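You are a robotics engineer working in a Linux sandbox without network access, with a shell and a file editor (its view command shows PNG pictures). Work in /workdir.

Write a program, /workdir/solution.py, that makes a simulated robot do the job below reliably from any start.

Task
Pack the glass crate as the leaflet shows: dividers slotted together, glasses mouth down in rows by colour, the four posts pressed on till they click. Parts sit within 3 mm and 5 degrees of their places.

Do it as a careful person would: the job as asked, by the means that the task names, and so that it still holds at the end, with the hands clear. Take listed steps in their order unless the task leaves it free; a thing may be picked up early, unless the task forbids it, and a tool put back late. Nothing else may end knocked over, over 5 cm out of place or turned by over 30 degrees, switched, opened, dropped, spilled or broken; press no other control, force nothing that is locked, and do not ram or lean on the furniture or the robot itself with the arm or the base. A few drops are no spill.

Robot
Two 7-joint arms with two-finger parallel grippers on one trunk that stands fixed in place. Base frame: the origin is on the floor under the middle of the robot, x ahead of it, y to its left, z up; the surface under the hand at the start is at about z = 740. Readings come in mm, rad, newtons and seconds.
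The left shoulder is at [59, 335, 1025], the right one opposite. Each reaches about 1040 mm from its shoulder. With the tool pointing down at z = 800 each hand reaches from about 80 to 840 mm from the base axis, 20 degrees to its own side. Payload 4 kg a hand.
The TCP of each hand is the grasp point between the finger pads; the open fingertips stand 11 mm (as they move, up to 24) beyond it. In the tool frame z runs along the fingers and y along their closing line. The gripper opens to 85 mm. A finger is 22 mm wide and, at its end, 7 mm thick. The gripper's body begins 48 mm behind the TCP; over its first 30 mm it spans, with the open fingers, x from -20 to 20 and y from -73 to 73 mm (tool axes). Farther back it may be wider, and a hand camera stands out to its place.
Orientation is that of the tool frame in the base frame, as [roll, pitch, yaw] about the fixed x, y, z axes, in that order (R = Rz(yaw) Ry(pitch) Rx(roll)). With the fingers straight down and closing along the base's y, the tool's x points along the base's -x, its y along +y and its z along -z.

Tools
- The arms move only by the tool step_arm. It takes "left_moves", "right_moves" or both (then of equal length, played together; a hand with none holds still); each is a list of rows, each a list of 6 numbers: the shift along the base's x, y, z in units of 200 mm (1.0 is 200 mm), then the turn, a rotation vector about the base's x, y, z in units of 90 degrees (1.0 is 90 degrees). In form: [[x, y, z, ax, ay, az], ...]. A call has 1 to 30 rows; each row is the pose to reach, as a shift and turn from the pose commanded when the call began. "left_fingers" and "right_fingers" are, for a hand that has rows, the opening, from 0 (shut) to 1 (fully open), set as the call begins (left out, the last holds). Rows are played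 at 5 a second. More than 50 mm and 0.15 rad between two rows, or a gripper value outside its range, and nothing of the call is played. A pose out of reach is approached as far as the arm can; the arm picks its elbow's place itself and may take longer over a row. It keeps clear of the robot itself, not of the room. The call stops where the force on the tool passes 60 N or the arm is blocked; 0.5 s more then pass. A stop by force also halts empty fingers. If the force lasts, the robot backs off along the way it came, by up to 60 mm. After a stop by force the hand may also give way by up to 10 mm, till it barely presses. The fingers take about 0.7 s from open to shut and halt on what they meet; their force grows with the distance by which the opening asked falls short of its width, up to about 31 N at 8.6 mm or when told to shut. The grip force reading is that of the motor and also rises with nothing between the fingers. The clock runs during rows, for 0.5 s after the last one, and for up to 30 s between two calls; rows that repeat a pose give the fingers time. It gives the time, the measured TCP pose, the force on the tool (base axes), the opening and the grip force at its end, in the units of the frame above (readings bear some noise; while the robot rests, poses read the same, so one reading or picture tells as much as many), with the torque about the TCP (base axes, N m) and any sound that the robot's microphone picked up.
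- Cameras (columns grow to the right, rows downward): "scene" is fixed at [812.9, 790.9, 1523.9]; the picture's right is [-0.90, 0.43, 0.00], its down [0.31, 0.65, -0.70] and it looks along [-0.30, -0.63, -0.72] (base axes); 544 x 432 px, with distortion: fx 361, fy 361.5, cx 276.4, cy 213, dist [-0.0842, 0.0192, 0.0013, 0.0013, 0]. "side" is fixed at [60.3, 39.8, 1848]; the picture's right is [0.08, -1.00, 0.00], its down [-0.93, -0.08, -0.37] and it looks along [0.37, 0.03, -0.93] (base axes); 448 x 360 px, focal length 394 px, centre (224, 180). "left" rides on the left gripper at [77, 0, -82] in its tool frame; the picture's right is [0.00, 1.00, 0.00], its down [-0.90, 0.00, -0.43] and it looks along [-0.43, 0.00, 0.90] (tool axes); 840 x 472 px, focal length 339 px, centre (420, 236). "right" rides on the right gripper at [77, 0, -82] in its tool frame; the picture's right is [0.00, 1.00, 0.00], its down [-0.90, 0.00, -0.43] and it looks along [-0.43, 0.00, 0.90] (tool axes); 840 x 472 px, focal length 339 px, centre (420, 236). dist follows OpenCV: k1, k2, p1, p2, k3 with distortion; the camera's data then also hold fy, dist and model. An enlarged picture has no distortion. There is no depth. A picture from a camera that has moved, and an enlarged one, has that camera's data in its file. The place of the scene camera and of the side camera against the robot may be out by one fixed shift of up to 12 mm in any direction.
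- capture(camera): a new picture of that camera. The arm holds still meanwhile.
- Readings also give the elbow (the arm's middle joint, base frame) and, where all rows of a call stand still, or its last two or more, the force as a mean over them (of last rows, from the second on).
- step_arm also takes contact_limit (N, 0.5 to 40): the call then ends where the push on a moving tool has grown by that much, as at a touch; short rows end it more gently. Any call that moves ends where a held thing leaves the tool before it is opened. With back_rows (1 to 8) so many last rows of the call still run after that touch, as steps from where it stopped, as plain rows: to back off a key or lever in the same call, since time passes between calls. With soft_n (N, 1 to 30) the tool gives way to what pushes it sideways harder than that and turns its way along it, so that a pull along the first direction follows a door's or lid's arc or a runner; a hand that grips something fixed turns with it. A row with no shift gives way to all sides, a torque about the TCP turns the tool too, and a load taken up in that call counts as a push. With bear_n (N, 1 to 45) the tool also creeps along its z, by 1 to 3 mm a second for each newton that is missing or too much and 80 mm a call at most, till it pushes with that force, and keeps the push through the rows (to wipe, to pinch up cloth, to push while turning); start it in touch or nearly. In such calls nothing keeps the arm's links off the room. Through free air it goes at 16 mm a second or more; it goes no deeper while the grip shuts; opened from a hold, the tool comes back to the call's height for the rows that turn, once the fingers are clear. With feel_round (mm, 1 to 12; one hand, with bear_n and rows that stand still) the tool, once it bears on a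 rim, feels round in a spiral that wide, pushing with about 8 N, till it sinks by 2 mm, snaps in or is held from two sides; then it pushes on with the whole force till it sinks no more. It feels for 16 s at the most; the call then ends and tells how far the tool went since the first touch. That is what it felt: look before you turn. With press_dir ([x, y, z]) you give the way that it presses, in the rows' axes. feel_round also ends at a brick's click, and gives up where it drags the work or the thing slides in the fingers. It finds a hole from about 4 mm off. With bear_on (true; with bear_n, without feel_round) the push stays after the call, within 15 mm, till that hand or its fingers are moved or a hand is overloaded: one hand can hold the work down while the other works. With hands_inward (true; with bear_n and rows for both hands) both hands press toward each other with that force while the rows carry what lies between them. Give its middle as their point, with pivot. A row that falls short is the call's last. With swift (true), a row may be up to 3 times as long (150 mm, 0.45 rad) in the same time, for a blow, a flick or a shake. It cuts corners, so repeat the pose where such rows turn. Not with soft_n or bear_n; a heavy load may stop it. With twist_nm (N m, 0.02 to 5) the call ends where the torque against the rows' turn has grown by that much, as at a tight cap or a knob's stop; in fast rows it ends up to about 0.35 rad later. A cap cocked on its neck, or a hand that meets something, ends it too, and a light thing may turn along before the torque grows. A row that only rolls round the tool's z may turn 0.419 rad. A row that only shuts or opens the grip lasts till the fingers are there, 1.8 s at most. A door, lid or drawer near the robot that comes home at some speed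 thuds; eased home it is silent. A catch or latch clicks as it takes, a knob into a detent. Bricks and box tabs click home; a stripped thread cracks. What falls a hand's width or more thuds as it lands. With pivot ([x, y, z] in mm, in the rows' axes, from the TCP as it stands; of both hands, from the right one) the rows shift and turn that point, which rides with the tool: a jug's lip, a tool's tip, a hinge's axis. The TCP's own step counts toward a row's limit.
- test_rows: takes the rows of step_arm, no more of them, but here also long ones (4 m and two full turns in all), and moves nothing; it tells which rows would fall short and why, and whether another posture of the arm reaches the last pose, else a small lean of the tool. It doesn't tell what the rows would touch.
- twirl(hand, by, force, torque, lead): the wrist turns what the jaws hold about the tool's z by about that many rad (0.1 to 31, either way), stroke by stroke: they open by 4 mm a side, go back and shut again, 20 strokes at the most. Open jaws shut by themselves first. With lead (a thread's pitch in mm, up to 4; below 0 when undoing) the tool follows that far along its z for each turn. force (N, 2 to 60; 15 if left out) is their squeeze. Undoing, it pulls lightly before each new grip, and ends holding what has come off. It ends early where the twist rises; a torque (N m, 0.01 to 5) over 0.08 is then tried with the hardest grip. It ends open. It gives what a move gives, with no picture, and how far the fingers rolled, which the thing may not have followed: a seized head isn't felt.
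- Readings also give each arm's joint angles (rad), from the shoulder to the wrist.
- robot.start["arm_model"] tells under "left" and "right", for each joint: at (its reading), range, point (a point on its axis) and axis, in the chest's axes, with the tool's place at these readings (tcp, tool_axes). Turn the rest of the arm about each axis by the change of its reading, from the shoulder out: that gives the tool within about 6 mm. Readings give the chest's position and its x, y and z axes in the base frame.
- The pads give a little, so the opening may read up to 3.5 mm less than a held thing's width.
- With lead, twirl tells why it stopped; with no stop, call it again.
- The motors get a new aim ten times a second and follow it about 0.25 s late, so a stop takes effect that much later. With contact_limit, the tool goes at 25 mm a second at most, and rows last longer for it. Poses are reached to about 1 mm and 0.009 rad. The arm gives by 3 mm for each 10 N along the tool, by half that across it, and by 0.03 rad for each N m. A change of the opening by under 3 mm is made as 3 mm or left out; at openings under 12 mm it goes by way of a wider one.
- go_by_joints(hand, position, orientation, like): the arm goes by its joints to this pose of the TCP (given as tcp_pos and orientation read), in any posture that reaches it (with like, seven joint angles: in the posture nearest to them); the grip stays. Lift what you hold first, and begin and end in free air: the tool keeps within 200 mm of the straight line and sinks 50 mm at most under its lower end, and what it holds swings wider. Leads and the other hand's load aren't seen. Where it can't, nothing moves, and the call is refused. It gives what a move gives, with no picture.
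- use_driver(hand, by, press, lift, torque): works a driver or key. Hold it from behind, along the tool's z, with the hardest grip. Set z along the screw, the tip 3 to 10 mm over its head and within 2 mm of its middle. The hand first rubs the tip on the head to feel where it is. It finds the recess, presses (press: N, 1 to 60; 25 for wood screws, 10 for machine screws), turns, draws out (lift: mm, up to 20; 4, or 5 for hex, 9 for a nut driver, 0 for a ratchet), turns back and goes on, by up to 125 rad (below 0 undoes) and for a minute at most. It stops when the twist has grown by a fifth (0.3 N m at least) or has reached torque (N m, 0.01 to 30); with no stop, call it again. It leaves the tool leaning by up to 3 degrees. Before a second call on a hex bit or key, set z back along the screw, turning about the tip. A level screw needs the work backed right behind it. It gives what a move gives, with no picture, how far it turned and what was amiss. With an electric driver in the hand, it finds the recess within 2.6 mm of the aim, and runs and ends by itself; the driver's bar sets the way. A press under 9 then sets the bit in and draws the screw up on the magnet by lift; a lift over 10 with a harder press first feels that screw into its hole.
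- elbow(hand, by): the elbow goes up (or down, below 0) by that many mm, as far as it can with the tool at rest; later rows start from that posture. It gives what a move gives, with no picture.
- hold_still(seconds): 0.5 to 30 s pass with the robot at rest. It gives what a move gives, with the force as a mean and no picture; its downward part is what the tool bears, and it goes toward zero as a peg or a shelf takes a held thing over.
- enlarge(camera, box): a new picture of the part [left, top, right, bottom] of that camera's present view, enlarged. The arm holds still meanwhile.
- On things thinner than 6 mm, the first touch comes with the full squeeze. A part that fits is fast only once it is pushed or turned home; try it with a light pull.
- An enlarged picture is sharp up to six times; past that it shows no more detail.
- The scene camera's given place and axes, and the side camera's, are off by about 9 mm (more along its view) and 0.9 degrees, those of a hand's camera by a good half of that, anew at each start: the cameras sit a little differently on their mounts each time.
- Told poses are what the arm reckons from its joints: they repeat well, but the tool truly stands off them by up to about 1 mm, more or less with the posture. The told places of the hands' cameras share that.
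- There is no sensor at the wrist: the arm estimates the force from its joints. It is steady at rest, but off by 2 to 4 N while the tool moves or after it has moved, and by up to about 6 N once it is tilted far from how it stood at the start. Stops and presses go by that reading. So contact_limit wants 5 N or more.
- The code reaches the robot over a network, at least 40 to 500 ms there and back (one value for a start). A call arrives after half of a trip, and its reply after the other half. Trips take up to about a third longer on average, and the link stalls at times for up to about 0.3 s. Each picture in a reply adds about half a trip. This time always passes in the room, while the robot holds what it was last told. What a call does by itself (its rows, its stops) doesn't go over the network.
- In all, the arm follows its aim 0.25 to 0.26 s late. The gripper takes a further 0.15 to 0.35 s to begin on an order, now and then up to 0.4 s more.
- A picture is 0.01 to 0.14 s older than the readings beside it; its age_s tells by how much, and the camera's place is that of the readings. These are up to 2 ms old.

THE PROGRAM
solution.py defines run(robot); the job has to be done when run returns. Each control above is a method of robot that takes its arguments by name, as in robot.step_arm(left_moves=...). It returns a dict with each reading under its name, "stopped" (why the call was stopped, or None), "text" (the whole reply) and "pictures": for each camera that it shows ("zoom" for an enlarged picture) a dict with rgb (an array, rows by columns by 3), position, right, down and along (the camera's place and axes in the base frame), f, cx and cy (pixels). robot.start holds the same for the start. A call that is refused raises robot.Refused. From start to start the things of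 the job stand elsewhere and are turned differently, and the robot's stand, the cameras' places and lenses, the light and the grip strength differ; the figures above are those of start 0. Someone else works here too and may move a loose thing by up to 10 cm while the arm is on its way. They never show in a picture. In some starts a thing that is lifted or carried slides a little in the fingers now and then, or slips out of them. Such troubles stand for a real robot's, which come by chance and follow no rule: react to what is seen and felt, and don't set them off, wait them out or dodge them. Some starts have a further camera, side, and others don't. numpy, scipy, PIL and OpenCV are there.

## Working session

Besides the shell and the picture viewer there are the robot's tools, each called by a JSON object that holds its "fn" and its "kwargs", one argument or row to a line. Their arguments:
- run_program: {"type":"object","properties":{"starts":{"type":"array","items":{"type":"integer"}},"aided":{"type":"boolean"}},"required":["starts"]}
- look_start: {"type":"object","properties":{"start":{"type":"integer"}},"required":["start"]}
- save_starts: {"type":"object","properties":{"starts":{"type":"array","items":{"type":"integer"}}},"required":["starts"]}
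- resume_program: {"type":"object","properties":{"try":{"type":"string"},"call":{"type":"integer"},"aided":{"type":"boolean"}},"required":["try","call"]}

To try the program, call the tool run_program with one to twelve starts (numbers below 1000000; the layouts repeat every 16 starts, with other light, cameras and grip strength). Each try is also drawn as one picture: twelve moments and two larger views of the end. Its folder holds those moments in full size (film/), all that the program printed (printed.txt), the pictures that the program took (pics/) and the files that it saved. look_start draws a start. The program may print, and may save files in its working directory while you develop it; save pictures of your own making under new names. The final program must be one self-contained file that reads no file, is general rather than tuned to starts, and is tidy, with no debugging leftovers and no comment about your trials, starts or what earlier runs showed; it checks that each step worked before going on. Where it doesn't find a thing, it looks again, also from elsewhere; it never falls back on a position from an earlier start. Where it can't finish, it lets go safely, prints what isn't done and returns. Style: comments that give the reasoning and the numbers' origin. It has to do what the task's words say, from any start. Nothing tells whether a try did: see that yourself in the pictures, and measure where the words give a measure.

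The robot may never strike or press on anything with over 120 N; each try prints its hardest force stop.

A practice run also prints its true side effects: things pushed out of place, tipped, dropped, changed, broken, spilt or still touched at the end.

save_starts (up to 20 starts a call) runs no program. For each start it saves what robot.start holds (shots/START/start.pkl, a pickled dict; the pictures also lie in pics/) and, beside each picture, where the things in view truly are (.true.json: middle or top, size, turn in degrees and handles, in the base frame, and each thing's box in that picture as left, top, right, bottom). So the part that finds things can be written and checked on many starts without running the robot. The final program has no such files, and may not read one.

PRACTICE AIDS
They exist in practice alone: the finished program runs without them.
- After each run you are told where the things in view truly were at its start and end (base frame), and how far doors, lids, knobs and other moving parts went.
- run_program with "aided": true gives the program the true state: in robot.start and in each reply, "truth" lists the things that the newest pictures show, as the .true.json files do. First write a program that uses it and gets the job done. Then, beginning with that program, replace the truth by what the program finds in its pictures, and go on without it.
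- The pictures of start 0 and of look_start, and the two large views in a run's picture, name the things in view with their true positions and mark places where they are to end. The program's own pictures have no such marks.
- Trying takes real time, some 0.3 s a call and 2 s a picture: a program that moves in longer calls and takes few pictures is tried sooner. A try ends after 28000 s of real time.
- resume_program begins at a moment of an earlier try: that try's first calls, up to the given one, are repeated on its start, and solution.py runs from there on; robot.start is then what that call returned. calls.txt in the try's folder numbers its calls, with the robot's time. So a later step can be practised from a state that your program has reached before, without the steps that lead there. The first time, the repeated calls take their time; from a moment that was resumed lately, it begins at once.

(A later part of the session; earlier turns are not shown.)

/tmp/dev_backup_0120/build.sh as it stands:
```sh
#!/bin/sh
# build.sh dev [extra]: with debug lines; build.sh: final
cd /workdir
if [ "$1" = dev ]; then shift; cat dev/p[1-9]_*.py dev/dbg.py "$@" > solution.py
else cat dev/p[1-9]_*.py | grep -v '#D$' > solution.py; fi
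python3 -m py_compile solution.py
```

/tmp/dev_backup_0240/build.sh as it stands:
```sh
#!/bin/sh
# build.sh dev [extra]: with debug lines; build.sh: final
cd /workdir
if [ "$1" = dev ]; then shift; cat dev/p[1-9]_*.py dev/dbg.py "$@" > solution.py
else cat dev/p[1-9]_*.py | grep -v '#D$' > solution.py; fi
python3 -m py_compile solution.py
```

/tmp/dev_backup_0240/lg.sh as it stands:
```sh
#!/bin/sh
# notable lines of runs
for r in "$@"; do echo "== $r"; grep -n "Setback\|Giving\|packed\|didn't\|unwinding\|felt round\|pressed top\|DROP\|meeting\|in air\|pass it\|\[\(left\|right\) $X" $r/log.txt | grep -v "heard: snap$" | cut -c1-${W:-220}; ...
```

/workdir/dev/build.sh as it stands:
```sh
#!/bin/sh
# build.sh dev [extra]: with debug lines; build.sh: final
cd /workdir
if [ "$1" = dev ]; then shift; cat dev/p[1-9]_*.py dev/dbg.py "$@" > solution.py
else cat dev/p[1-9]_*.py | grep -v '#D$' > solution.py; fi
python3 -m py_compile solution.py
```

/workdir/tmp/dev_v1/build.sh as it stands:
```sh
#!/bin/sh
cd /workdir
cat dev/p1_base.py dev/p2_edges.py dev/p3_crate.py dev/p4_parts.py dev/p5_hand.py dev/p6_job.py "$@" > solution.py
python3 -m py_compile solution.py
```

```bash
cd /workdir; cat dev/p7_grasps.py dev/p8_scene.py
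```

```text
# ---------------------------------------------------------------------------
# Grasps, and seeing parts from close by
# ---------------------------------------------------------------------------
PACK, PASS, SHIFT = "pack it", "pass it to the other hand", "lay it elsewhere"
GLASS_WIDTH = 46.5          # where the fingertips meet it, 42 mm from its mouth
ON_ITS_SIDE = turn_y(-90.0)         # from the base's axes to those of a part that lies along x
OVERTURNED = np.diag([1.0, -1.0, -1.0])


class Grasp:
    """Where on a part the middle of the fingertips goes and how the tool stands (both in the
    part's frame), how wide the part is there, how much wider the fingers come in, and what the
    grasp is good for. With `to_floor` the fingertips may meet what the part lies on."""

    def __init__(self, part, point, stand, width, play, use=PACK, to_floor=False):
        self.part, self.point, self.stand = part, point, stand
        self.width, self.play, self.use, self.to_floor = width, play, use, to_floor
        self.axes = part.axes @ stand
        self.tcp = part.at(point) - fingertip(width) * self.axes[:, 2]
        self.held = part.within(self.tcp, self.axes)
        self.lean = angle_between(self.axes[:, 2], -UP)
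        self.lying_post = part.kind == "post" and part.lean >= 30

    def on(self, part):
        """The same grasp on the part in another place."""
        return Grasp(part, self.point, self.stand, self.width, self.play, self.use, self.to_floor)


def divider_grasps(part):
    # By its faces, 14 mm off its middle, so that the camera is right over one end.
    grasps = [Grasp(part, (x, 0, DIVIDER_HEIGHT - 15), tool_axes(yaw), DIVIDER_THICKNESS, 20)
              for x, yaw in ((-14, 0), (14, 180))]
    # Held well to one end it can be got out of a tight spot, and the middle is left to the other hand.
    for x, yaw in itertools.product((-72, -58, -44, 44, 58, 72), (0, 180)):
        grasps += [Grasp(part, (x, 0, 15), OVERTURNED @ tool_axes(yaw), DIVIDER_THICKNESS, 20, PASS),
                   Grasp(part, (x, 0, DIVIDER_HEIGHT - 15), tool_axes(yaw), DIVIDER_THICKNESS, 20, SHIFT)]
        # One that lies flat is pinched by its long edges, with the fingertips level.
        along = part.axes[:, 0] * np.cos(np.radians(yaw))
        stand = part.axes.T @ tool_axes(bearing(along), 90 - angle_between(along, UP))
        across, through = np.abs(stand[2, 1]), np.abs(stand[1, 1])
        if across > 0.75:
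            point = np.array([x, 0, DIVIDER_HEIGHT / 2]) + (5 + through * DIVIDER_HEIGHT / 2) * stand[:, 2]
            grasps += [Grasp(part, point, stand, DIVIDER_HEIGHT * across + DIVIDER_THICKNESS * through, play, PASS, True)
                       for play in (12, 7)]
    return grasps


def glass_grasps(part):
    yaws = range(0, 360, 15)
    # The fingertips stay 6 mm over the dividers.
    grasps = [Grasp(part, 42 * UP, tool_axes(yaw, tilt), GLASS_WIDTH, play)
              for yaw in yaws for tilt in (0, -10, -20, -30) for play in (18, 10)]
    # One that stands on its base or lies is held near its mouth, which leaves the base free.
    grasps += [Grasp(part, 24 * UP, OVERTURNED @ tool_axes(yaw, tilt), 2 * GLASS_MOUTH - 1, 14, PASS)
               for yaw in yaws for tilt in (0, -20, -35)]
    return grasps + [Grasp(part, (10, 0, along), ON_ITS_SIDE @ tool_axes(yaw, tilt), 2 * GLASS_MOUTH - 2, play, PASS)
                     for yaw in (0, 180) for tilt in (0, -20, 20, -40, 35) for along in (14, 22) for play in (16, 9)]


def post_grasps(part):
    width = 2 * POST_RADIUS
    if part.lean < 30:
        return [Grasp(part, 14 * UP, tool_axes(yaw, tilt), width, 10) for yaw in range(0, 360, 15) for tilt in (0, -15, -30, -45)]
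    # A lying post, whose x points down, stands up when the tool swings by 90 degrees. At a tilt
    # over 44 the camera would meet the table.
    grasps = [Grasp(part, (1, 0, along), ON_ITS_SIDE @ tool_axes(180, tilt), width, 10)
              for along in (13, 17, 20) for tilt in (44, 40, 35)]
    # Where there is no room for that it is first laid elsewhere: by its sides, or by its ends
    # where something lies close beside it.
    grasps += [Grasp(part, (depth, 0, along), ON_ITS_SIDE @ tool_axes(yaw, tilt), width, 10, SHIFT)
               for yaw in (0, 180) for along in (8, 16, 24)
               for tilt, depth in ((0, 4), (0, 2.5), (-20, 2), (-40, 1), (-55, 0), (20, 2), (35, 1))]
    return grasps + [Grasp(part, (depth, aside, POST_HEIGHT / 2), ON_ITS_SIDE @ tool_axes(yaw, tilt), POST_HEIGHT, 10, SHIFT)
                     for yaw in (90, 270) for aside in (0, -6, 6)
                     for tilt, depth in ((0, 6), (0, 3.5), (-20, 4), (-35, 2), (20, 4), (30, 3))]


def grasps_of(part, use=None, steepest=58.0):
    """All grasps, or those of one use, whose tool leans by no more than `steepest`."""
    grasps = {"divider": divider_grasps, "glass": glass_grasps, "post": post_grasps}[part.kind](part)
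    return [grasp for grasp in grasps if grasp.lean <= steepest and use in (None, grasp.use)]


def upright_tilt(held):
    """The tool's tilt at which a held part's z points up."""
    z = held.axes[:, 2]
    return float(np.degrees(np.arctan2(-z[0], -z[2])))


def pose_for(held, origin, yaw):
    """The hand's (TCP, axes) that holds a part upright with its origin there."""
    axes = tool_axes(yaw, upright_tilt(held))
    return origin - axes @ held.origin, axes


def by_its_ends(view, divider, shifts):
    """The divider moved by the shift that suits its ends best; they are too few of its edges for
    a fit to mind them. At an end there is an edge across that doesn't run on, as one behind it
    would, and the long edges stop."""
    edges = divider_shape((view.eye - divider.origin) @ divider.axes)
    across = np.abs(edges[:, 1, 0]) < 0.5
    onward = edges[:, 1] * (0, DIVIDER_THICKNESS + 1, DIVIDER_HEIGHT)
    scores = -0.008 * np.linalg.norm(shifts, axis=1)
    for way in (-1, 1):
        last = way * edges[:, 0, 0] > DIVIDER_LENGTH / 2 - 20
        for chosen, moved, weight in ((across, 0, 1.5), (across, onward, -0.6), (across, -onward, -0.6),
                                      (~across, 0, 1.0), (~across, (22 * way, 0, 0), -1.0)):
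            samples = placed(edges, np.eye(3), moved)[chosen & last]
            scores += weight * view.score_shifts(placed(samples, divider.axes, divider.origin), "lab", shifts)
    return divider.moved(divider.origin + shifts[scores.argmax()])


def seen_closely(view, part):
    """A part that rests within some mm of where it is thought to be, as this picture shows it."""
    if part.kind == "divider":
        frame = turn_z(bearing(part.axes[:, 0]))
        part = part.sought(view, grid((0, 1), (10, 0.5), (0, 1)), grid((0, 1), (0, 1), (4, 0.4)), frame)
        part = part.fitted([view], (0.1, 1, 0.1, 0.01, 0.01, 1), frame, reaches=(3, 2))
        lower = part.origin - view.eye
        lower = frame[:, 1] * (lower @ frame[:, 1]) / -lower[2] - UP           # keeps the long edges where they show
        part = by_its_ends(view, part, grid((35, 0.5), (9, 1.5)) @ np.array([part.axes[:, 0], lower]))
        return part.fitted([view], (1, 1, 0.5, 0.01, 0.01, 1), frame, reaches=(3, 2, 2))
    lying = part.lean > 30 and part.lean < 150
    turns, turning = grid((0, 1), (0, 1), (16 * lying, 4)), 4 if lying else 0.01
    if part.kind == "post":
        part = part.sought(view, grid((7, 1.0), (7, 1.0), (0, 1)), turns, channel="hue")
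        return part.fitted([view], (2, 2, 0.5, 0.01, 0.01, turning))
    # From afar, a glass on a tray may have been taken for one on the table, or the other way round.
    standing = part.lean < 1 and part.origin[2] < TRAY + 4
    starts = [part] + [part.moved(np.r_[part.origin[:2], foot]) for foot in (TABLE, TRAY) if standing]
    return max((start.sought(view, grid((9, 1.0), (9, 1.0), (0, 1)), turns)
                .fitted([view], (2, 2, 0.3, 0.01, 0.01, turning), reaches=(3, 2, 2)) for start in starts),
               key=lambda fit: fit.share)


def seen_in_hand(view, held, slides):
    """The held part as the picture shows it. The pads fix its y, and its turn about x and z.
    It may have slid along any of these directions (tool frame), so each is tried in steps;
    nothing but a clearly better fit is taken for a slide."""
    shape = post_top_shape if held.kind == "post" else None
    if held.kind == "divider":
        divider = held.out_of(view.tcp, view.axes)
        held = by_its_ends(view, divider, grid((30, 0.5)) * divider.axes[:, 0]).within(view.tcp, view.axes)

    def fit(shift, turn=0.0):
        start = held.nudged(np.r_[shift, 0, turn, 0], np.eye(3)).out_of(view.tcp, view.axes)
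        seen = start.fitted([view], (1.5, 0.5, 1.5, 0.3, 1.5, 0.3), view.axes, shape, reaches=(5, 3, 2, 2))
        return seen.share - min(0.012 * np.linalg.norm(shift), 0.12) - 0.01 * abs(turn), seen

    fits = [fit(np.zeros(3))] + [fit(far * way * [1, 0, 1]) for way in slides for far in np.arange(2.5, 21, 2.5)]
    if max(worth for worth, _ in fits) < 0.5:
        fits += [fit(shift, turn) for shift in grid((6, 3), (0, 1), (6, 3)) for turn in (-12, -6, 0, 6, 12)]
    seen = max(fits, key=lambda f: f[0])[1]
    held = seen.within(view.tcp, view.axes)
    held.share = seen.share
    return held


def seen_in_air(view, part, holder):
    """A part in the other hand, whose tool has the axes `holder`, as this picture shows it.
    Pinched by its edges, a divider may have rolled between the pads."""
    turns = grid((21, 7) if part.kind == "divider" else (0, 1), (6, 1.5), (0, 1))
    shifts = grid((9, 1.5), (9, 1.5), (6, 3)) @ (holder.T @ view.axes).T
    shifts = shifts[np.abs(shifts[:, 1]) < 4.6]             # the pads hold it in their middle
    return part.sought(view, shifts, turns, holder).fitted([view], (2, 2, 2, 4, 2, 1), holder, reaches=(3, 2, 2))


def seen_in_place(views, part):
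    """A packed part, as these pictures show it."""
    if part.kind == "divider":          # the guides fix all but its height and pitch
        starts = [part.nudged(np.array([0, 0, up, 0, 0, 0.0]), part.axes) for up in (0, 4, 8)]
        spread = (1, 0.3, 3, 0.3, 2, 0.2)
    else:
        starts = [part.moved(part.origin + shift) for shift in grid((2.5, 2.5), (2.5, 2.5), (0, 1))]
        spread = (2, 2, 0.5, 0.5, 0.5, 0.01)
    return max((start.fitted(views, spread, part.axes, reaches=(4, 3, 2)) for start in starts), key=lambda fit: fit.share)


def sits_in(part, place):
    """Whether a part is in this place. A glass has 5 mm of play toward the corners of its cell."""
    aligned = part.kind != "divider" or abs(part.axes[:, 0] @ place.axes[:, 0]) > 0.997
    return (part.name == place.name and aligned and apart(part.middle, place.middle) < 6
            and abs(part.middle[2] - place.middle[2]) < 3 and angle_between(part.axes[:, 2], place.axes[:, 2]) < 4)


# ---------------------------------------------------------------------------
# What is known of the table, and looking for what isn't
# ---------------------------------------------------------------------------
def leaflet():
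    """Each part at its place in the crate's frame, in the leaflet's order: the white dividers
    (slots up) square to the labelled wall, the black ones across them, green glasses in the
    row farthest from the label, then orange, then blue, and a post on each corner."""
    guides, cells = (-GUIDE_AT, GUIDE_AT), (-CELL_PITCH, 0.0, CELL_PITCH)
    return ([Part("divider", "white", (x, 0, FLOOR), turn_z(90)) for x in guides]
            + [Part("divider", "black", (0, y, FLOOR), np.eye(3)) for y in guides]
            + [Part("glass", colour, (x, y, FLOOR), np.eye(3))
               for colour, y in zip(("green", "orange", "blue"), cells[::-1]) for x in cells]
            + [Part("post", "red", corner, np.eye(3)) for corner in box_corners(*[(-BOSS_AT, BOSS_AT)] * 2, [BOSS_TOP])])


# Each hand's half of the table as (middle, half width), and the camera's (place, yaw, tilt)
# for pictures that show all of it from at least two sides.
AREA = {"left": ((450.0, 350.0), 330.0), "right": ((570.0, -230.0), 380.0)}
SURVEYS = {
    "left": [((500, 130, 1080), 110, -5), ((580, 340, 1080), 180, 5), ((500, 560, 1080), 250, -5)],
    "right": [((520, -20, 1100), 255, -5), ((740, -250, 1120), 180, -20), ((560, -280, 1100), 180, 0),
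              ((520, -420, 1100), 105, -5)]}
WALL_FROM_CRATE = 660.0     # the room's wall stands at the table's right end, this far off or more
SURE_SHARE = 0.55           # a glass that stands on its base passes for an upturned one with up to this
CRATE_SHARE = 0.62          # true fits have 0.7 and more, one that is off by the rim's groove under 0.6


def same_part(a, b):
    """Whether two finds would fill the same space."""
    if a.kind != b.kind:
        return False
    if a.kind == "divider":
        gap = np.abs((b.middle - a.middle) @ a.axes)
        return bool(np.all(gap < (DIVIDER_LENGTH / 2, 14, 20)) and abs(a.axes[:, 0] @ b.axes[:, 0]) > 0.97)
    return np.linalg.norm(a.middle - b.middle) < {"glass": 40, "post": 17}[a.kind]


def still_there(views, parts):
    """Those of these parts that the pictures show where they were."""
    fits = [part.fitted(near, (2, 2, 1, 1, 1, 2)) for part in parts for near in [showing(views, part.middle)] if len(near) > 1]
    return [fit for fit in fits if fit.share > 0.6]


class Scene:
    """The hands, the crate, and each part as it was last seen."""

    def __init__(self, robot):
        self.hands = self.left, self.right = Hand(robot, "left"), Hand(robot, "right")
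        self.crate = self.tray = None
        self.places = leaflet()
        self.packed = []        # of the places
        self.loose = []         # parts still to pack
        self.stands = []        # where glasses stood before they were taken
        self.holders = []       # dividers as they stood in their holders
        self.searched = set()   # the kinds whose loose parts are known, as nothing has gone wrong since
        self.trouble = None     # where something has just gone wrong
        self.mishaps = []       # pairs of a kind and such a place, the latest first
        self.veer = 0           # how the next pictures round a place are turned, to differ from the last

    def other(self, hand):
        return self.left if hand is self.right else self.right

    def hand_for(self, kind):
        return self.right if kind == "glass" else self.left

    def hand_near(self, place):
        return self.left if place[1] > self.crate[1] else self.right

    def make_way(self, hand):
        """Gets the other arm out of this one's way, and this one into a good posture."""
        self.other(hand).park()
        if hand.wound_up:
            print('unwinding', hand.side, hand.joints)  #D
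            hand.unwind()

    def in_place(self, place, crate=None):
        crate = self.crate if crate is None else crate
        return place.out_of(in_crate(crate, (0, 0, 0)), turn_z(crate[2]))

    def over_crate(self, part):
        """Whether any of it lies in the crate or over its walls."""
        points = (part.skin() - in_crate(self.crate, (0, 0, 0))) @ turn_z(self.crate[2])
        return np.abs(points[:, :2]).max(axis=1).min() < WALL_OUTER - 3

    def known_parts(self):
        return [self.in_place(place) for place in self.packed] + self.loose

    def obstacles(self, near, but=None):
        """Points of everything known that a hand at this place could touch."""
        walls = [placed(line((-106, y, z), (106, y, z), 36), turn_z(a), 0.0)[:, 0] for a in (0, 90, 180, 270)
                 for y, z in ((WALL_INNER, WALL_TOP), (WALL_OUTER, WALL_TOP), (WALL_OUTER, 20))]
        pegs = box_corners((-BOSS_AT, BOSS_AT), (-BOSS_AT, BOSS_AT), [PEG_TOP])
        # Two clips, 12 mm high, keep a divider upright.
        clips = [d.at(box_corners((-76, -66, 66, 76), (-5, 5), (4, 12))) for d in self.holders]
        points = np.concatenate([in_crate(self.crate, np.concatenate(walls + [pegs])), self.tray.skin()] + clips
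                                + [part.skin() for part in self.known_parts() if part is not but])
        return points[np.linalg.norm(points - near, axis=1) < 420]

    # ----- the crate -----
    def prepare(self):
        """Sets both hand cameras right, and finds the crate and its label."""
        views = []
        for hand in self.hands:
            view = hand.look()
            hand.unwind()
            hand.mount, share = mount_by_fingers([view, hand.look()])
            print(hand.side, 'mount', hand.mount, round(share, 2), hand.joints)  #D
            view.remount(hand.mount)
            views.append(view.veil_fingers())
        self.crate = self.find_crate(self.right, (500.0, 20.0), 260.0, views)
        self.right.wall = self.crate[1] - WALL_FROM_CRATE
        redness = {}
        for hand, sides in ((self.right, ((90, 200), (180, 70), (225, 70))), (self.left, ((270, 200), (0, 200), (135, 70)))):
            self.make_way(hand)
            views = [hand.look_at(self.crate, 230, self.crate[2] + side, back) for side, back in sides]
            hand.mount, self.crate, share = mount_by_crate(views, hand.mount, self.crate)
            print(hand.side, 'mount', hand.mount, self.crate, round(share, 2))  #D
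            if share < 0.6:
                raise Setback("the crate's edges don't fit its pictures")
            for view in views:
                view.remount(hand.mount)
                self.read_label(view, redness)
        # A label measures 35 and more, a bare wall 1.
        for turn in sorted((0, 90, 180, 270), key=lambda turn: turn in redness):
            if max(redness.values(), default=0) < 12:
                hand = self.left if turn == 180 else self.right
                self.make_way(hand)
                self.read_label(hand.look_at(self.crate, 190, self.crate[2] + turn + 90, 190), redness)
        print('labels', redness)  #D
        if max(redness.values(), default=0) < 12:
            raise Setback("the crate's label wasn't found")
        self.crate[2] += max(redness, key=redness.get)

    def read_label(self, view, redness):
        for turn in (0, 90, 180, 270):
            seen = label_redness(view, self.crate + [0, 0, turn, 0])
            if seen is not None:
                redness[turn] = max(seen, redness.get(turn, 0))

    def views_round(self, hand, place, height=270.0):
        """Pictures of a place from three sides, each taken when it is asked for."""
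        self.make_way(hand)
        obstacles = self.tray.skin() if self.tray else np.zeros((0, 3))
        for side in self.veer + np.array([0, -70, 70]):
            yield hand.look_at(place, height, hand.middle_yaw(np.r_[place[:2], TABLE]) + side, 110, obstacles)

    def find_crate(self, hand, centre, span, views=()):
        """Searches these pictures, and then new ones."""
        for view in itertools.chain(views, self.views_round(hand, centre, 330.0)):
            crate, share = fit_crate(view, search_crate(view, centre, span, TABLE))
            print('find_crate', crate, round(share, 2))  #D
            if share > CRATE_SHARE + 0.03:
                return crate
        raise Setback("the crate wasn't found")

    def crate_in(self, hand, view):
        """The crate as this picture shows it, with the picture's own errors."""
        crate, share = fit_crate(view, self.crate)
        print('   crate', crate - self.crate, round(share, 2))  #D
        if share < CRATE_SHARE:
            self.crate_lost(hand)
        self.crate = np.r_[crate[:3], self.crate[3]]
        return crate

    def crate_lost(self, hand):
        """Finds the crate anew and ends the step. Taking it to have turned by less than 45
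        degrees keeps its label's side."""
        crate = self.find_crate(hand, self.crate[:2], 140.0)
        self.crate = np.r_[crate[:2], self.crate[2] + wrapped(crate[2] - self.crate[2], 90), self.crate[3]]
        raise Setback("the crate wasn't seen where it had been")

    # ----- the parts -----
    def survey(self, hand, kind):
        """Pictures of this hand's half of the table. They also tell where the parts are that a
        search for another kind has to keep clear of."""
        self.make_way(hand)
        views = [hand.look_from(np.array(eye, float), tool_axes(yaw, tilt)) for eye, yaw, tilt in SURVEYS[hand.side]]
        for view in views:
            view.veil(in_crate(self.crate, box_corners((-116, 116), (-116, 116), (0, 50))))
            for place in self.packed:
                view.veil(self.in_place(place).skin())
        if hand is self.left:
            self.tray = Tray(views, *AREA["left"])
        resident = "post" if hand is self.left else "glass"
        if resident != kind and resident not in self.searched:
            self.loose = [part for part in self.loose if part.kind != resident] + self.resting(resident, views, *AREA[hand.side])
        return views

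    def outlook_on(self, spot):
        return list(self.views_round(self.hand_near(spot), spot)), spot[:2], 170.0

    def outlooks(self, kind):
        """Ever more sets of pictures to search, each with the middle and half width of what it shows."""
        hand = self.hand_for(kind)
        yield self.survey(hand, kind), *AREA[hand.side]
        yield list(self.views_round(hand, self.crate)), self.crate[:2], 220.0
        yield self.survey(self.other(hand), kind), *AREA[self.other(hand).side]
        self.veer = wrapped(self.veer + 27, 70)
        for spot in [spot for lost, spot in self.mishaps if lost == kind][:3]:
            yield self.outlook_on(spot)

    def resting(self, kind, views, centre, span):
        """Parts that rest as they are laid out, best first."""
        if kind == "glass":
            found = find_glasses(views, centre, span)
        elif kind == "post":
            found = find_posts(views, centre, span, self.tray.floor_at)
        else:
            found = find_dividers(views, self.tray.origin, 190, bearing(self.tray.axes[:, 1]) + np.arange(-4.0, 4.1), self.tray.floor_at)
            self.holders = max(self.holders, found, key=len)
        return sorted(found, key=lambda part: -part.share)

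    def fallen(self, kind, colours, views, centre, span):
        """Parts of these colours, however they lie, best first."""
        if kind == "divider":
            return [part for part in find_fallen_dividers(views, centre, span, self.crate) if part.colour in colours]
        found = []
        for colour in colours:
            # Neighbours of one colour would run together into one lump.
            unveiled = [view.clear.copy() for view in views]
            for view, part in itertools.product(views, self.known_parts()):
                if part.colour == colour:
                    view.veil(part.skin())
            found += find_fallen_round(views, centre, span, kind, colour)
            for view, clear in zip(views, unveiled):
                view.clear = clear
        return sorted(found, key=lambda part: -part.share)

    def missing(self, kind):
        """The colours of which fewer parts are known than the leaflet shows."""
        known = self.known_parts() + [hand.held for hand in self.hands if hand.held]
        return sorted({place.colour for place in self.places if place.kind == kind and
                       sum(p.name == place.name for p in known) < sum(p.name == place.name for p in self.places)})

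    def note(self, parts):
        """Takes in those of these finds that are new. One that fell into a place of its own is packed."""
        for part in parts:
            if (part.colour in self.missing(part.kind) and not any(same_part(known, part) for known in self.known_parts())
                    and not in_crate_wall(self.crate, part)):
                print('   found', part.name, part.middle.round(), 'lean %.0f' % part.lean, 'x' if part.kind == 'divider' else 'z', part.axes[:, 0 if part.kind == 'divider' else 2], round(part.share, 2))  #D
                filled = [place for place in self.places if part.kind != "post" and sits_in(part, self.in_place(place))]
                self.packed += filled
                self.loose += [] if filled else [part]

    def search(self, place):
        """Finds the loose parts of this place's kind, first where the last trouble was, and looks
        farther afield as long as one is missing. Doubtful finds only make up what is left."""
        kind, spot = place.kind, self.trouble
        former = [part for part in self.loose if part.kind == kind]
        self.loose, self.trouble = [part for part in self.loose if part.kind != kind], None
        if spot is not None:
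            self.mishaps.insert(0, (kind, spot))
            outlook = self.outlook_on(spot)
            self.note([part for part in self.resting(kind, *outlook) if part.share > SURE_SHARE])
            self.note(self.fallen(kind, [place.colour], *outlook))
        for outlook in self.outlooks(kind):
            found = self.resting(kind, *outlook)
            self.note([part for part in found if part.share > SURE_SHARE])
            print('outlook', kind, np.round(outlook[1]), len(found), 'missing', self.missing(kind))  #D
            if self.missing(kind):
                self.note(self.fallen(kind, self.missing(kind), *outlook) + still_there(outlook[0], former) + found)
            if not self.missing(kind):
                break
        self.searched.add(kind)
```

```bash
cd /workdir; sh dev/build.sh dev && timeout 500 python3 dev/mock.py 3 0 | tail -5; tail -5 tmp/mock/log.txt; cat dev/exp9.py; cat dev/lg.sh
```

```text
calls 467 57.97239634
inspect orange glass [0. 0. 0.] [([0.0, 0.0], 0.9), ([0.0, 0.0], 0.9)]
inspect blue glass [0. 0. 0.] [([0.0, 0.0], 0.9), ([0.0, 0.0], 0.9)]
inspect blue glass [0. 0. 0.] [([0.0, 0.0], 0.9), ([0.0, 0.0], 0.9)]
inspect blue glass [0. 0. 0.] [([0.0, 0.0], 0.9), ([0.0, 0.0], 0.9)]
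The crate is packed.

# deliberate aim errors for posts; half of the jams are let go of at once and pressed from above
_aim = Job.aim
_rng = None
def _aim2(self, hand, place, yaw):
    global _rng
    _rng = _rng or np.random.default_rng(int(self.crate[0] * 100))
    tcp, axes = _aim(self, hand, place, yaw)
    if place.kind == 'post':
        a = _rng.uniform(0, 360)
        print('   EXP error toward %.0f from outward' % wrapped(a - bearing(tcp - SHOULDER[hand.side])))
        tcp = tcp + 0.9 * heading(a)
    return tcp, axes
Job.aim = _aim2
_press_on = Job.press_on
def _tilts(self, hand, what):
    hand.look()
    print('   EXP', what, [(t['centre'], t['tilt']) for t in _TR.get('now', []) if 'post' in t['name'] and apart(t['centre'], hand.tcp) < 40 or 'crate' in t['name']])
def _press_on2(self, hand, seat, pushes):
    if hand.held and _rng.random() < 0.45:
        clicks = hand.clicks
        hand.feel((seat - hand.tcp[2] - 8) * UP, step=1.5)
        print('   EXP first touch', hand.tcp[2] - seat)
        if hand.clicks == clicks and hand.tcp[2] - seat < 8:
            if hand.tcp[2] - seat > 3:
                hand.feel(-6 * UP + 3 * unit((hand.tcp - SHOULDER[hand.side]) * [1, 1, 0]), 16, 1.0)
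            print('   EXP let go at', hand.tcp[2] - seat)
            raise _Early()
        if hand.clicks > clicks: return
    _press_on(self, hand, seat, pushes)
    _tilts(self, hand, 'after')
Job.press_on = _press_on2
class _Early(Exception): pass
_lower = Job.lower_in
def _lower2(self, hand, place, yaw):
    try:
        return _lower(self, hand, place, yaw)
    except _Early:
        self.trouble = hand.tcp
        hand.let_go(8)
        _tilts(self, hand, 'left')
        return True
Job.lower_in = _lower2
#!/bin/sh
# notable lines of runs
for r in "$@"; do echo "== $r"; grep -n "Setback\|Giving\|Not done\|packed\|didn't\|unwinding\|felt round\|pressed top\|DROP\|meeting\|in air\|pass it\|\[\(left\|right\) $X" $r/log.txt | grep -v "heard: snap$" | cut -c1-${W:-220}; echo "snaps $(grep -c 'heard: snap' $r/log.txt)"; done
```

```bash
cd /workdir; cp -r dev /tmp/dev_backup_0345; sh dev/build.sh dev dev/exp9.py; ls -la solution.py; df -h /workdir | tail -1
```

```text
-rw-r--r-- 1 agent agent 126919 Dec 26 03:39 solution.py
/dev/vda        252G  8.8G   73G  11% /
```

{"fn": "run_program", "kwargs": {
  "starts": [64,65,66,67,68,69,71,78,87,94]
}}

```text
start 64: the program ran to its end; ended at 1133 s after 527 calls; force stops 0; side effects: none; picture: runs/022_start64/film.png
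truly, at the start (base frame, mm): glass crate middle [470.0, 57.0, 768.0], turned 2.0 degrees; white divider middle [473.0, 340.0, 766.0], turned -94.0 degrees; black divider middle [582.0, 332.0, 766.0], turned -94.0 degrees; white divider middle [418.0, 344.0, 766.0], turned -94.0 degrees; black divider middle [528.0, 336.0, 766.0], turned -94.0 degrees; green glass middle [337.0, -124.0, 781.0], turned -113.0 degrees; green glass middle [440.0, -313.0, 781.0], turned -90.0 degrees; green glass middle [690.0, -284.0, 773.0], turned -149.0 degrees; orange glass middle [340.0, -313.0, 781.0], turned -90.0 degrees; orange glass middle [440.0, -137.0, 781.0], turned -90.0 degrees; orange glass middle [540.0, -137.0, 781.0], turned -90.0 degrees; blue glass middle [340.0, -225.0, 781.0], turned -90.0 degrees; blue glass middle [440.0, -225.0, 781.0], turned -90.0 degrees; blue glass middle [509.0, -321.0, 781.0], turned -94.0 degrees; stacking post middle [392.0, 432.0, 759.0], turned 108.0 degrees; stacking post middle [373.0, 356.0, 759.0], turned -83.0 degrees
truly, at the end (base frame, mm): glass crate middle [470.0, 57.0, 768.0], turned 2.0 degrees; white divider middle [438.0, 56.0, 765.0], turned 92.0 degrees; black divider middle [470.0, 89.0, 765.0], turned -178.0 degrees; white divider middle [503.0, 58.0, 765.0], turned 92.0 degrees; black divider middle [472.0, 25.0, 765.0], turned -178.0 degrees; green glass middle [533.0, 123.0, 780.0], turned -21.0 degrees; green glass middle [469.0, 121.0, 780.0], turned -28.0 degrees; green glass middle [404.0, 119.0, 780.0], turned -103.0 degrees; orange glass middle [534.0, 58.0, 780.0], turned -178.0 degrees; orange glass middle [407.0, 55.0, 780.0], turned -88.0 degrees; orange glass middle [470.0, 57.0, 780.0],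 turned -59.0 degrees; blue glass middle [536.0, -6.0, 780.0], turned -58.0 degrees; blue glass middle [472.0, -7.0, 780.0], turned -43.0 degrees; blue glass middle [408.0, -10.0, 780.0], turned -47.0 degrees; stacking post middle [367.0, -52.0, 808.0], turned 57.0 degrees; stacking post middle [361.0, 160.0, 808.0], turned 50.0 degrees

start 65: the program ran to its end; ended at 1128 s after 576 calls; force stops 0; side effects: none; picture: runs/022_start65/film.png
truly, at the start (base frame, mm): glass crate middle [413.0, -106.0, 768.0], turned -91.0 degrees; white divider middle [418.0, 232.0, 766.0], turned -83.0 degrees; black divider middle [527.0, 246.0, 766.0], turned -83.0 degrees; white divider middle [364.0, 225.0, 766.0], turned -83.0 degrees; black divider middle [473.0, 239.0, 766.0], turned -83.0 degrees; green glass middle [263.0, -292.0, 781.0], turned -90.0 degrees; green glass middle [363.0, -469.0, 781.0], turned -90.0 degrees; green glass middle [492.0, -382.0, 781.0], turned -5.0 degrees; orange glass middle [263.0, -468.0, 781.0], turned -90.0 degrees; orange glass middle [379.0, -277.0, 781.0], turned 106.0 degrees; orange glass middle [589.0, -272.0, 773.0], turned 3.0 degrees; blue glass middle [263.0, -380.0, 781.0], turned -90.0 degrees; blue glass middle [363.0, -381.0, 781.0], turned -90.0 degrees; blue glass middle [463.0, -469.0, 781.0], turned -90.0 degrees; stacking post middle [316.0, 333.0, 759.0], turned -112.0 degrees; stacking post middle [266.0, 278.0, 759.0], turned 98.0 degrees
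truly, at the end (base frame, mm): glass crate middle [413.0, -106.0, 768.0], turned -91.0 degrees; white divider middle [414.0, -74.0, 765.0], turned 0.0 degrees; black divider middle [445.0, -106.0, 765.0], turned -91.0 degrees; white divider middle [413.0, -138.0, 765.0], turned -1.0 degrees; black divider middle [381.0, -106.0, 765.0], turned -91.0 degrees; green glass middle [476.0, -171.0, 780.0], turned -31.0 degrees; green glass middle [477.0, -106.0, 780.0], turned 44.0 degrees; green glass middle [478.0, -43.0, 780.0], turned 37.0 degrees; orange glass middle [413.0, -170.0, 780.0], turned 30.0 degrees; orange glass middle [413.0, -106.0, 780.0], turned -120.0 degrees; orange glass middle [414.0, -43.0, 780.0], turned 62.0 degrees; blue glass middle [350.0, -169.0, 780.0], turned 119.0 degrees; blue glass middle [349.0, -106.0, 780.0], turned 89.0 degrees; blue glass middle [349.0, -41.0, 780.0], turned -31.0 degrees; stacking post middle [306.0, -211.0, 808.0], turned 55.0 degrees; stacking post middle [309.0, 1.0, 808.0], turned -117.0 degrees

start 66: the program ran to its end; ended at 917 s after 487 calls; force stops 0; side effects: none; picture: runs/022_start66/film.png
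truly, at the start (base frame, mm): glass crate middle [538.0, 66.0, 768.0], turned -8.0 degrees; white divider middle [560.0, 364.0, 766.0], turned -87.0 degrees; black divider middle [669.0, 370.0, 766.0], turned -87.0 degrees; white divider middle [505.0, 361.0, 766.0], turned -87.0 degrees; black divider middle [614.0, 367.0, 766.0], turned -87.0 degrees; green glass middle [411.0, -143.0, 781.0], turned -179.0 degrees; green glass middle [610.0, -389.0, 773.0], turned 170.0 degrees; green glass middle [640.0, -225.0, 781.0], turned -90.0 degrees; orange glass middle [439.0, -387.0, 773.0], turned 131.0 degrees; orange glass middle [540.0, -137.0, 781.0], turned -90.0 degrees; orange glass middle [640.0, -137.0, 781.0], turned -90.0 degrees; blue glass middle [452.0, -251.0, 781.0], turned -91.0 degrees; blue glass middle [565.0, -228.0, 781.0], turned 23.0 degrees; blue glass middle [863.0, -226.0, 773.0], turned -130.0 degrees; stacking post middle [347.0, 515.0, 751.0], turned 134.0 degrees; stacking post middle [409.0, 348.0, 759.0], turned 110.0 degrees
truly, at the end (base frame, mm): glass crate middle [538.0, 66.0, 768.0], turned -8.0 degrees; white divider middle [570.0, 61.0, 765.0], turned 82.0 degrees; black divider middle [542.0, 98.0, 765.0], turned 172.0 degrees; white divider middle [506.0, 71.0, 765.0], turned 82.0 degrees; black divider middle [534.0, 34.0, 765.0], turned 172.0 degrees; green glass middle [482.0, 139.0, 780.0], turned -157.0 degrees; green glass middle [610.0, 121.0, 780.0], turned -107.0 degrees; green glass middle [546.0, 128.0, 780.0], turned -68.0 degrees; orange glass middle [537.0, 66.0, 780.0], turned -161.0 degrees; orange glass middle [601.0, 57.0, 780.0], turned -83.0 degrees; orange glass middle [473.0, 74.0, 780.0],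 turned -83.0 degrees; blue glass middle [465.0, 11.0, 780.0], turned -69.0 degrees; blue glass middle [529.0, 2.0, 780.0], turned 60.0 degrees; blue glass middle [593.0, -7.0, 780.0], turned -3.0 degrees; stacking post middle [447.0, 185.0, 808.0], turned -81.0 degrees; stacking post middle [628.0, -54.0, 808.0], turned -134.0 degrees

start 67: the program ran to its end; ended at 1005 s after 529 calls; force stops 0; side effects: none; picture: runs/022_start67/film.png
truly, at the start (base frame, mm): glass crate middle [517.0, 10.0, 768.0], turned -89.0 degrees; white divider middle [550.0, 339.0, 766.0], turned -95.0 degrees; black divider middle [660.0, 330.0, 766.0], turned -95.0 degrees; white divider middle [496.0, 344.0, 766.0], turned -95.0 degrees; black divider middle [605.0, 335.0, 766.0], turned -95.0 degrees; green glass middle [428.0, -208.0, 781.0], turned -88.0 degrees; green glass middle [533.0, -381.0, 781.0], turned -88.0 degrees; green glass middle [748.0, -127.0, 773.0], turned -103.0 degrees; orange glass middle [433.0, -384.0, 781.0], turned -88.0 degrees; orange glass middle [528.0, -205.0, 781.0], turned -88.0 degrees; orange glass middle [628.0, -202.0, 781.0], turned -88.0 degrees; blue glass middle [419.0, -303.0, 781.0], turned 54.0 degrees; blue glass middle [530.0, -293.0, 781.0], turned -88.0 degrees; blue glass middle [660.0, -347.0, 781.0], turned 56.0 degrees; stacking post middle [407.0, 445.0, 759.0], turned -70.0 degrees; stacking post middle [439.0, 356.0, 759.0], turned 6.0 degrees
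truly, at the end (base frame, mm): glass crate middle [517.0, 10.0, 768.0], turned -90.0 degrees; white divider middle [517.0, -23.0, 765.0], turned -180.0 degrees; black divider middle [549.0, 10.0, 765.0], turned 90.0 degrees; white divider middle [517.0, 42.0, 765.0], turned -180.0 degrees; black divider middle [485.0, 9.0, 765.0], turned 90.0 degrees; green glass middle [580.0, 10.0, 780.0], turned -74.0 degrees; green glass middle [580.0, 75.0, 780.0], turned -73.0 degrees; green glass middle [582.0, -54.0, 780.0], turned -163.0 degrees; orange glass middle [517.0, -55.0, 780.0], turned -14.0 degrees; orange glass middle [516.0, 73.0, 780.0], turned -44.0 degrees; orange glass middle [517.0, 10.0, 780.0], turned -58.0 degrees; blue glass middle [452.0, -55.0, 780.0], turned 114.0 degrees; blue glass middle [452.0, 9.0, 780.0], turned -58.0 degrees; blue glass middle [452.0, 73.0, 780.0], turned 102.0 degrees; stacking post middle [622.0, 117.0, 808.0], turned 64.0 degrees; stacking post middle [410.0, 115.0, 808.0], turned 95.0 degrees

start 68: the program ran to its end; ended at 971 s after 518 calls; force stops 0; side effects: none; picture: runs/022_start68/film.png
truly, at the start (base frame, mm): glass crate middle [501.0, 82.0, 768.0], turned 4.0 degrees; white divider middle [572.0, 375.0, 766.0], turned -97.0 degrees; black divider middle [681.0, 363.0, 766.0], turned -97.0 degrees; white divider middle [517.0, 382.0, 766.0], turned -97.0 degrees; black divider middle [626.0, 369.0, 766.0], turned -97.0 degrees; green glass middle [465.0, -128.0, 781.0], turned -86.0 degrees; green glass middle [611.0, -389.0, 773.0], turned 5.0 degrees; green glass middle [762.0, -250.0, 773.0], turned 152.0 degrees; orange glass middle [478.0, -304.0, 781.0], turned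 -86.0 degrees; orange glass middle [565.0, -121.0, 781.0], turned -86.0 degrees; orange glass middle [754.0, -147.0, 773.0], turned -161.0 degrees; blue glass middle [471.0, -216.0, 781.0], turned -86.0 degrees; blue glass middle [571.0, -209.0, 781.0], turned -86.0 degrees; blue glass middle [677.0, -289.0, 781.0], turned -86.0 degrees; stacking post middle [438.0, 497.0, 759.0], turned -176.0 degrees; stacking post middle [451.0, 419.0, 768.0], turned -97.0 degrees
truly, at the end (base frame, mm): glass crate middle [501.0, 81.0, 768.0], turned 4.0 degrees; white divider middle [534.0, 84.0, 765.0], turned 94.0 degrees; black divider middle [500.0, 114.0, 765.0], turned -176.0 degrees; white divider middle [469.0, 79.0, 765.0], turned 94.0 degrees; black divider middle [504.0, 49.0, 765.0], turned -176.0 degrees; green glass middle [433.0, 142.0, 780.0], turned -67.0 degrees; green glass middle [496.0, 145.0, 780.0], turned 53.0 degrees; green glass middle [561.0, 150.0, 780.0], turned -160.0 degrees; orange glass middle [437.0, 78.0, 780.0], turned -52.0 degrees; orange glass middle [500.0, 82.0, 780.0], turned -67.0 degrees; orange glass middle [565.0, 86.0, 780.0], turned -127.0 degrees; blue glass middle [440.0, 13.0, 780.0], turned -53.0 degrees; blue glass middle [506.0, 17.0, 780.0], turned -37.0 degrees; blue glass middle [570.0, 22.0, 780.0], turned -126.0 degrees; stacking post middle [614.0, -17.0, 808.0], turned -126.0 degrees; stacking post middle [402.0, -31.0, 808.0], turned -122.0 degrees

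start 69: the program ran to its end; ended at 1074 s after 542 calls; force stops 0; side effects: none; picture: runs/022_start69/film.png
truly, at the start (base frame, mm): glass crate middle [417.0, 114.0, 768.0], turned -85.0 degrees; white divider middle [455.0, 414.0, 766.0], turned -91.0 degrees; black divider middle [565.0, 412.0, 766.0], turned -91.0 degrees; white divider middle [400.0, 415.0, 766.0], turned -91.0 degrees; black divider middle [510.0, 413.0, 766.0], turned -91.0 degrees; green glass middle [329.0, -84.0, 781.0], turned -139.0 degrees; green glass middle [439.0, -281.0, 781.0], turned -96.0 degrees; green glass middle [547.0, -203.0, 781.0], turned -96.0 degrees; orange glass middle [339.0, -271.0, 781.0], turned -96.0 degrees; orange glass middle [456.0, -106.0, 781.0], turned -96.0 degrees; orange glass middle [556.0, -116.0, 781.0], turned -96.0 degrees; blue glass middle [348.0, -183.0, 781.0], turned -96.0 degrees; blue glass middle [418.0, -185.0, 781.0], turned 176.0 degrees; blue glass middle [538.0, -291.0, 781.0], turned -96.0 degrees; stacking post middle [394.0, 575.0, 751.0], turned 73.0 degrees; stacking post middle [331.0, 446.0, 768.0], turned -91.0 degrees
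truly, at the end (base frame, mm): glass crate middle [417.0, 114.0, 768.0], turned -85.0 degrees; white divider middle [415.0, 146.0, 765.0], turned -174.0 degrees; black divider middle [449.0, 117.0, 765.0], turned 95.0 degrees; white divider middle [420.0, 82.0, 765.0], turned -174.0 degrees; black divider middle [385.0, 111.0, 765.0], turned 95.0 degrees; green glass middle [488.0, 56.0, 780.0], turned -118.0 degrees; green glass middle [481.0, 120.0, 780.0], turned -61.0 degrees; green glass middle [475.0, 184.0, 780.0], turned -18.0 degrees; orange glass middle [423.0, 51.0, 780.0], turned -151.0 degrees; orange glass middle [411.0, 178.0, 780.0], turned -61.0 degrees; orange glass middle [417.0, 114.0, 780.0], turned -75.0 degrees; blue glass middle [359.0, 44.0, 780.0], turned 30.0 degrees; blue glass middle [353.0, 108.0, 780.0], turned -178.0 degrees; blue glass middle [347.0, 172.0, 780.0], turned -46.0 degrees; stacking post middle [322.0, -2.0, 808.0], turned 113.0 degrees; stacking post middle [301.0, 209.0, 808.0], turned -146.0 degrees

start 71: the program ran to its end; ended at 1184 s after 543 calls; force stops 0; side effects: none; picture: runs/022_start71/film.png
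truly, at the start (base frame, mm): glass crate middle [613.0, 84.0, 768.0], turned 175.0 degrees; white divider middle [605.0, 375.0, 766.0], turned -90.0 degrees; black divider middle [715.0, 375.0, 766.0], turned -90.0 degrees; white divider middle [550.0, 375.0, 766.0], turned -90.0 degrees; black divider middle [660.0, 375.0, 766.0], turned -90.0 degrees; green glass middle [477.0, -165.0, 781.0], turned -84.0 degrees; green glass middle [596.0, -329.0, 781.0], turned -84.0 degrees; green glass middle [663.0, -228.0, 781.0], turned -135.0 degrees; orange glass middle [512.0, -325.0, 781.0], turned 170.0 degrees; orange glass middle [576.0, -154.0, 781.0], turned -84.0 degrees; orange glass middle [676.0, -143.0, 781.0], turned -84.0 degrees; blue glass middle [487.0, -252.0, 781.0], turned -84.0 degrees; blue glass middle [586.0, -241.0, 781.0], turned -84.0 degrees; blue glass middle [850.0, -238.0, 773.0], turned -19.0 degrees; stacking post middle [474.0, 443.0, 759.0], turned 134.0 degrees; stacking post middle [452.0, 406.0, 759.0], turned 25.0 degrees
truly, at the end (base frame, mm): glass crate middle [613.0, 84.0, 768.0], turned 175.0 degrees; white divider middle [581.0, 87.0, 765.0], turned 85.0 degrees; black divider middle [611.0, 52.0, 765.0], turned -5.0 degrees; white divider middle [645.0, 82.0, 765.0], turned 85.0 degrees; black divider middle [616.0, 116.0, 765.0], turned 175.0 degrees; green glass middle [544.0, 26.0, 780.0], turned -60.0 degrees; green glass middle [608.0, 21.0, 780.0], turned -25.0 degrees; green glass middle [672.0, 14.0, 780.0], turned -95.0 degrees; orange glass middle [549.0, 90.0, 780.0], turned -165.0 degrees; orange glass middle [613.0, 84.0, 780.0], turned -59.0 degrees; orange glass middle [677.0, 79.0, 780.0], turned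 -43.0 degrees; blue glass middle [554.0, 153.0, 780.0], turned -118.0 degrees; blue glass middle [618.0, 148.0, 780.0], turned -13.0 degrees; blue glass middle [682.0, 143.0, 780.0], turned 51.0 degrees; stacking post middle [710.0, -30.0, 808.0], turned 38.0 degrees; stacking post middle [498.0, -13.0, 808.0], turned -161.0 degrees

start 78: the program ran to its end; ended at 1173 s after 541 calls; force stops 0; side effects: none; picture: runs/022_start78/film.png
truly, at the start (base frame, mm): glass crate middle [489.0, -27.0, 768.0], turned -87.0 degrees; white divider middle [469.0, 277.0, 766.0], turned -83.0 degrees; black divider middle [578.0, 290.0, 766.0], turned -83.0 degrees; white divider middle [414.0, 271.0, 766.0], turned -83.0 degrees; black divider middle [524.0, 283.0, 766.0], turned -83.0 degrees; green glass middle [340.0, -260.0, 781.0], turned -90.0 degrees; green glass middle [491.0, -451.0, 781.0], turned -63.0 degrees; green glass middle [559.0, -340.0, 781.0], turned -90.0 degrees; orange glass middle [340.0, -436.0, 781.0], turned -90.0 degrees; orange glass middle [440.0, -260.0, 781.0], turned -90.0 degrees; orange glass middle [680.0, -188.0, 773.0], turned -125.0 degrees; blue glass middle [362.0, -347.0, 781.0], turned 103.0 degrees; blue glass middle [440.0, -348.0, 781.0], turned -90.0 degrees; blue glass middle [688.0, -316.0, 773.0], turned -97.0 degrees; stacking post middle [316.0, 376.0, 759.0], turned 47.0 degrees; stacking post middle [358.0, 271.0, 759.0], turned 176.0 degrees
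truly, at the end (base frame, mm): glass crate middle [489.0, -27.0, 768.0], turned -87.0 degrees; white divider middle [487.0, 5.0, 765.0], turned 4.0 degrees; black divider middle [522.0, -25.0, 765.0], turned -87.0 degrees; white divider middle [491.0, -60.0, 765.0], turned 3.0 degrees; black divider middle [458.0, -29.0, 765.0], turned -87.0 degrees; green glass middle [557.0, -88.0, 780.0], turned -41.0 degrees; green glass middle [552.0, -24.0, 780.0], turned -14.0 degrees; green glass middle [550.0, 40.0, 780.0], turned -12.0 degrees; orange glass middle [493.0, -92.0, 780.0], turned 93.0 degrees; orange glass middle [485.0, 37.0, 780.0], turned -42.0 degrees; orange glass middle [488.0, -27.0, 780.0], turned -77.0 degrees; blue glass middle [428.0, -96.0, 780.0], turned -73.0 degrees; blue glass middle [425.0, -32.0, 780.0], turned -56.0 degrees; blue glass middle [421.0, 33.0, 780.0], turned -48.0 degrees; stacking post middle [589.0, 85.0, 808.0], turned 84.0 degrees; stacking post middle [377.0, 72.0, 808.0], turned -121.0 degrees

start 87: the program ran to its end; ended at 1001 s after 563 calls; force stops 0; side effects: gc glass20 on the floor; picture: runs/022_start87/film.png
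truly, at the start (base frame, mm): glass crate middle [613.0, 84.0, 768.0], turned 175.0 degrees; white divider middle [605.0, 375.0, 766.0], turned -90.0 degrees; black divider middle [715.0, 375.0, 766.0], turned -90.0 degrees; white divider middle [550.0, 375.0, 766.0], turned -90.0 degrees; black divider middle [660.0, 375.0, 766.0], turned -90.0 degrees; green glass middle [477.0, -165.0, 781.0], turned -84.0 degrees; green glass middle [596.0, -328.0, 781.0], turned -84.0 degrees; green glass middle [663.0, -227.0, 781.0], turned -135.0 degrees; orange glass middle [512.0, -325.0, 781.0], turned 170.0 degrees; orange glass middle [576.0, -154.0, 781.0], turned -84.0 degrees; orange glass middle [676.0, -142.0, 781.0], turned -84.0 degrees; blue glass middle [487.0, -252.0, 781.0], turned -84.0 degrees; blue glass middle [586.0, -241.0, 781.0], turned -84.0 degrees; blue glass middle [850.0, -237.0, 773.0], turned -19.0 degrees; stacking post middle [474.0, 443.0, 759.0], turned 134.0 degrees; stacking post middle [452.0, 406.0, 759.0], turned 25.0 degrees
truly, at the end (base frame, mm): glass crate middle [613.0, 84.0, 768.0], turned 175.0 degrees; white divider middle [580.0, 87.0, 765.0], turned 85.0 degrees; black divider middle [610.0, 53.0, 765.0], turned -5.0 degrees; white divider middle [645.0, 82.0, 765.0], turned 85.0 degrees; black divider middle [615.0, 117.0, 765.0], turned 175.0 degrees; green glass middle [542.0, 26.0, 780.0], turned -59.0 degrees; green glass middle [607.0, 20.0, 780.0], turned -29.0 degrees; green glass middle [672.0, 15.0, 780.0], turned -95.0 degrees; orange glass middle [548.0, 91.0, 780.0], turned 135.0 degrees; orange glass middle [612.0, 84.0, 780.0], turned -58.0 degrees; orange glass middle [677.0, 79.0, 780.0], turned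 -16.0 degrees; blue glass middle [97.0, -423.0, 25.0], turned 136.0 degrees; blue glass middle [617.0, 149.0, 780.0], turned -13.0 degrees; blue glass middle [683.0, 143.0, 780.0], turned 52.0 degrees; stacking post middle [474.0, 443.0, 759.0], turned 134.0 degrees; stacking post middle [452.0, 406.0, 759.0], turned 25.0 degrees

start 94: the program ran to its end; ended at 1346 s after 626 calls; force stops 0; side effects: none; picture: runs/022_start94/film.png
truly, at the start (base frame, mm): glass crate middle [489.0, -27.0, 768.0], turned -87.0 degrees; white divider middle [469.0, 277.0, 766.0], turned -83.0 degrees; black divider middle [578.0, 290.0, 766.0], turned -83.0 degrees; white divider middle [414.0, 271.0, 766.0], turned -83.0 degrees; black divider middle [524.0, 283.0, 766.0], turned -83.0 degrees; green glass middle [340.0, -260.0, 781.0], turned -90.0 degrees; green glass middle [491.0, -451.0, 781.0], turned -63.0 degrees; green glass middle [559.0, -340.0, 781.0], turned -90.0 degrees; orange glass middle [340.0, -436.0, 781.0], turned -90.0 degrees; orange glass middle [440.0, -260.0, 781.0], turned -90.0 degrees; orange glass middle [680.0, -188.0, 773.0], turned -125.0 degrees; blue glass middle [362.0, -347.0, 781.0], turned 103.0 degrees; blue glass middle [440.0, -348.0, 781.0], turned -90.0 degrees; blue glass middle [688.0, -316.0, 773.0], turned -97.0 degrees; stacking post middle [316.0, 376.0, 759.0], turned 47.0 degrees; stacking post middle [358.0, 271.0, 759.0], turned 176.0 degrees
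truly, at the end (base frame, mm): glass crate middle [489.0, -27.0, 768.0], turned -86.0 degrees; white divider middle [487.0, 4.0, 765.0], turned 4.0 degrees; black divider middle [521.0, -26.0, 765.0], turned -87.0 degrees; white divider middle [491.0, -60.0, 765.0], turned 4.0 degrees; black divider middle [457.0, -30.0, 765.0], turned -87.0 degrees; green glass middle [557.0, -87.0, 780.0], turned 63.0 degrees; green glass middle [552.0, -24.0, 780.0], turned -14.0 degrees; green glass middle [549.0, 40.0, 780.0], turned -11.0 degrees; orange glass middle [493.0, -92.0, 780.0], turned -117.0 degrees; orange glass middle [484.0, 36.0, 780.0], turned -42.0 degrees; orange glass middle [488.0, -28.0, 780.0], turned -91.0 degrees; blue glass middle [424.0, -32.0, 780.0], turned -88.0 degrees; blue glass middle [421.0, 33.0, 780.0], turned -41.0 degrees; blue glass middle [429.0, -96.0, 780.0], turned -137.0 degrees; stacking post middle [390.0, -140.0, 808.0], turned 59.0 degrees; stacking post middle [376.0, 72.0, 808.0], turned -117.0 degrees
```

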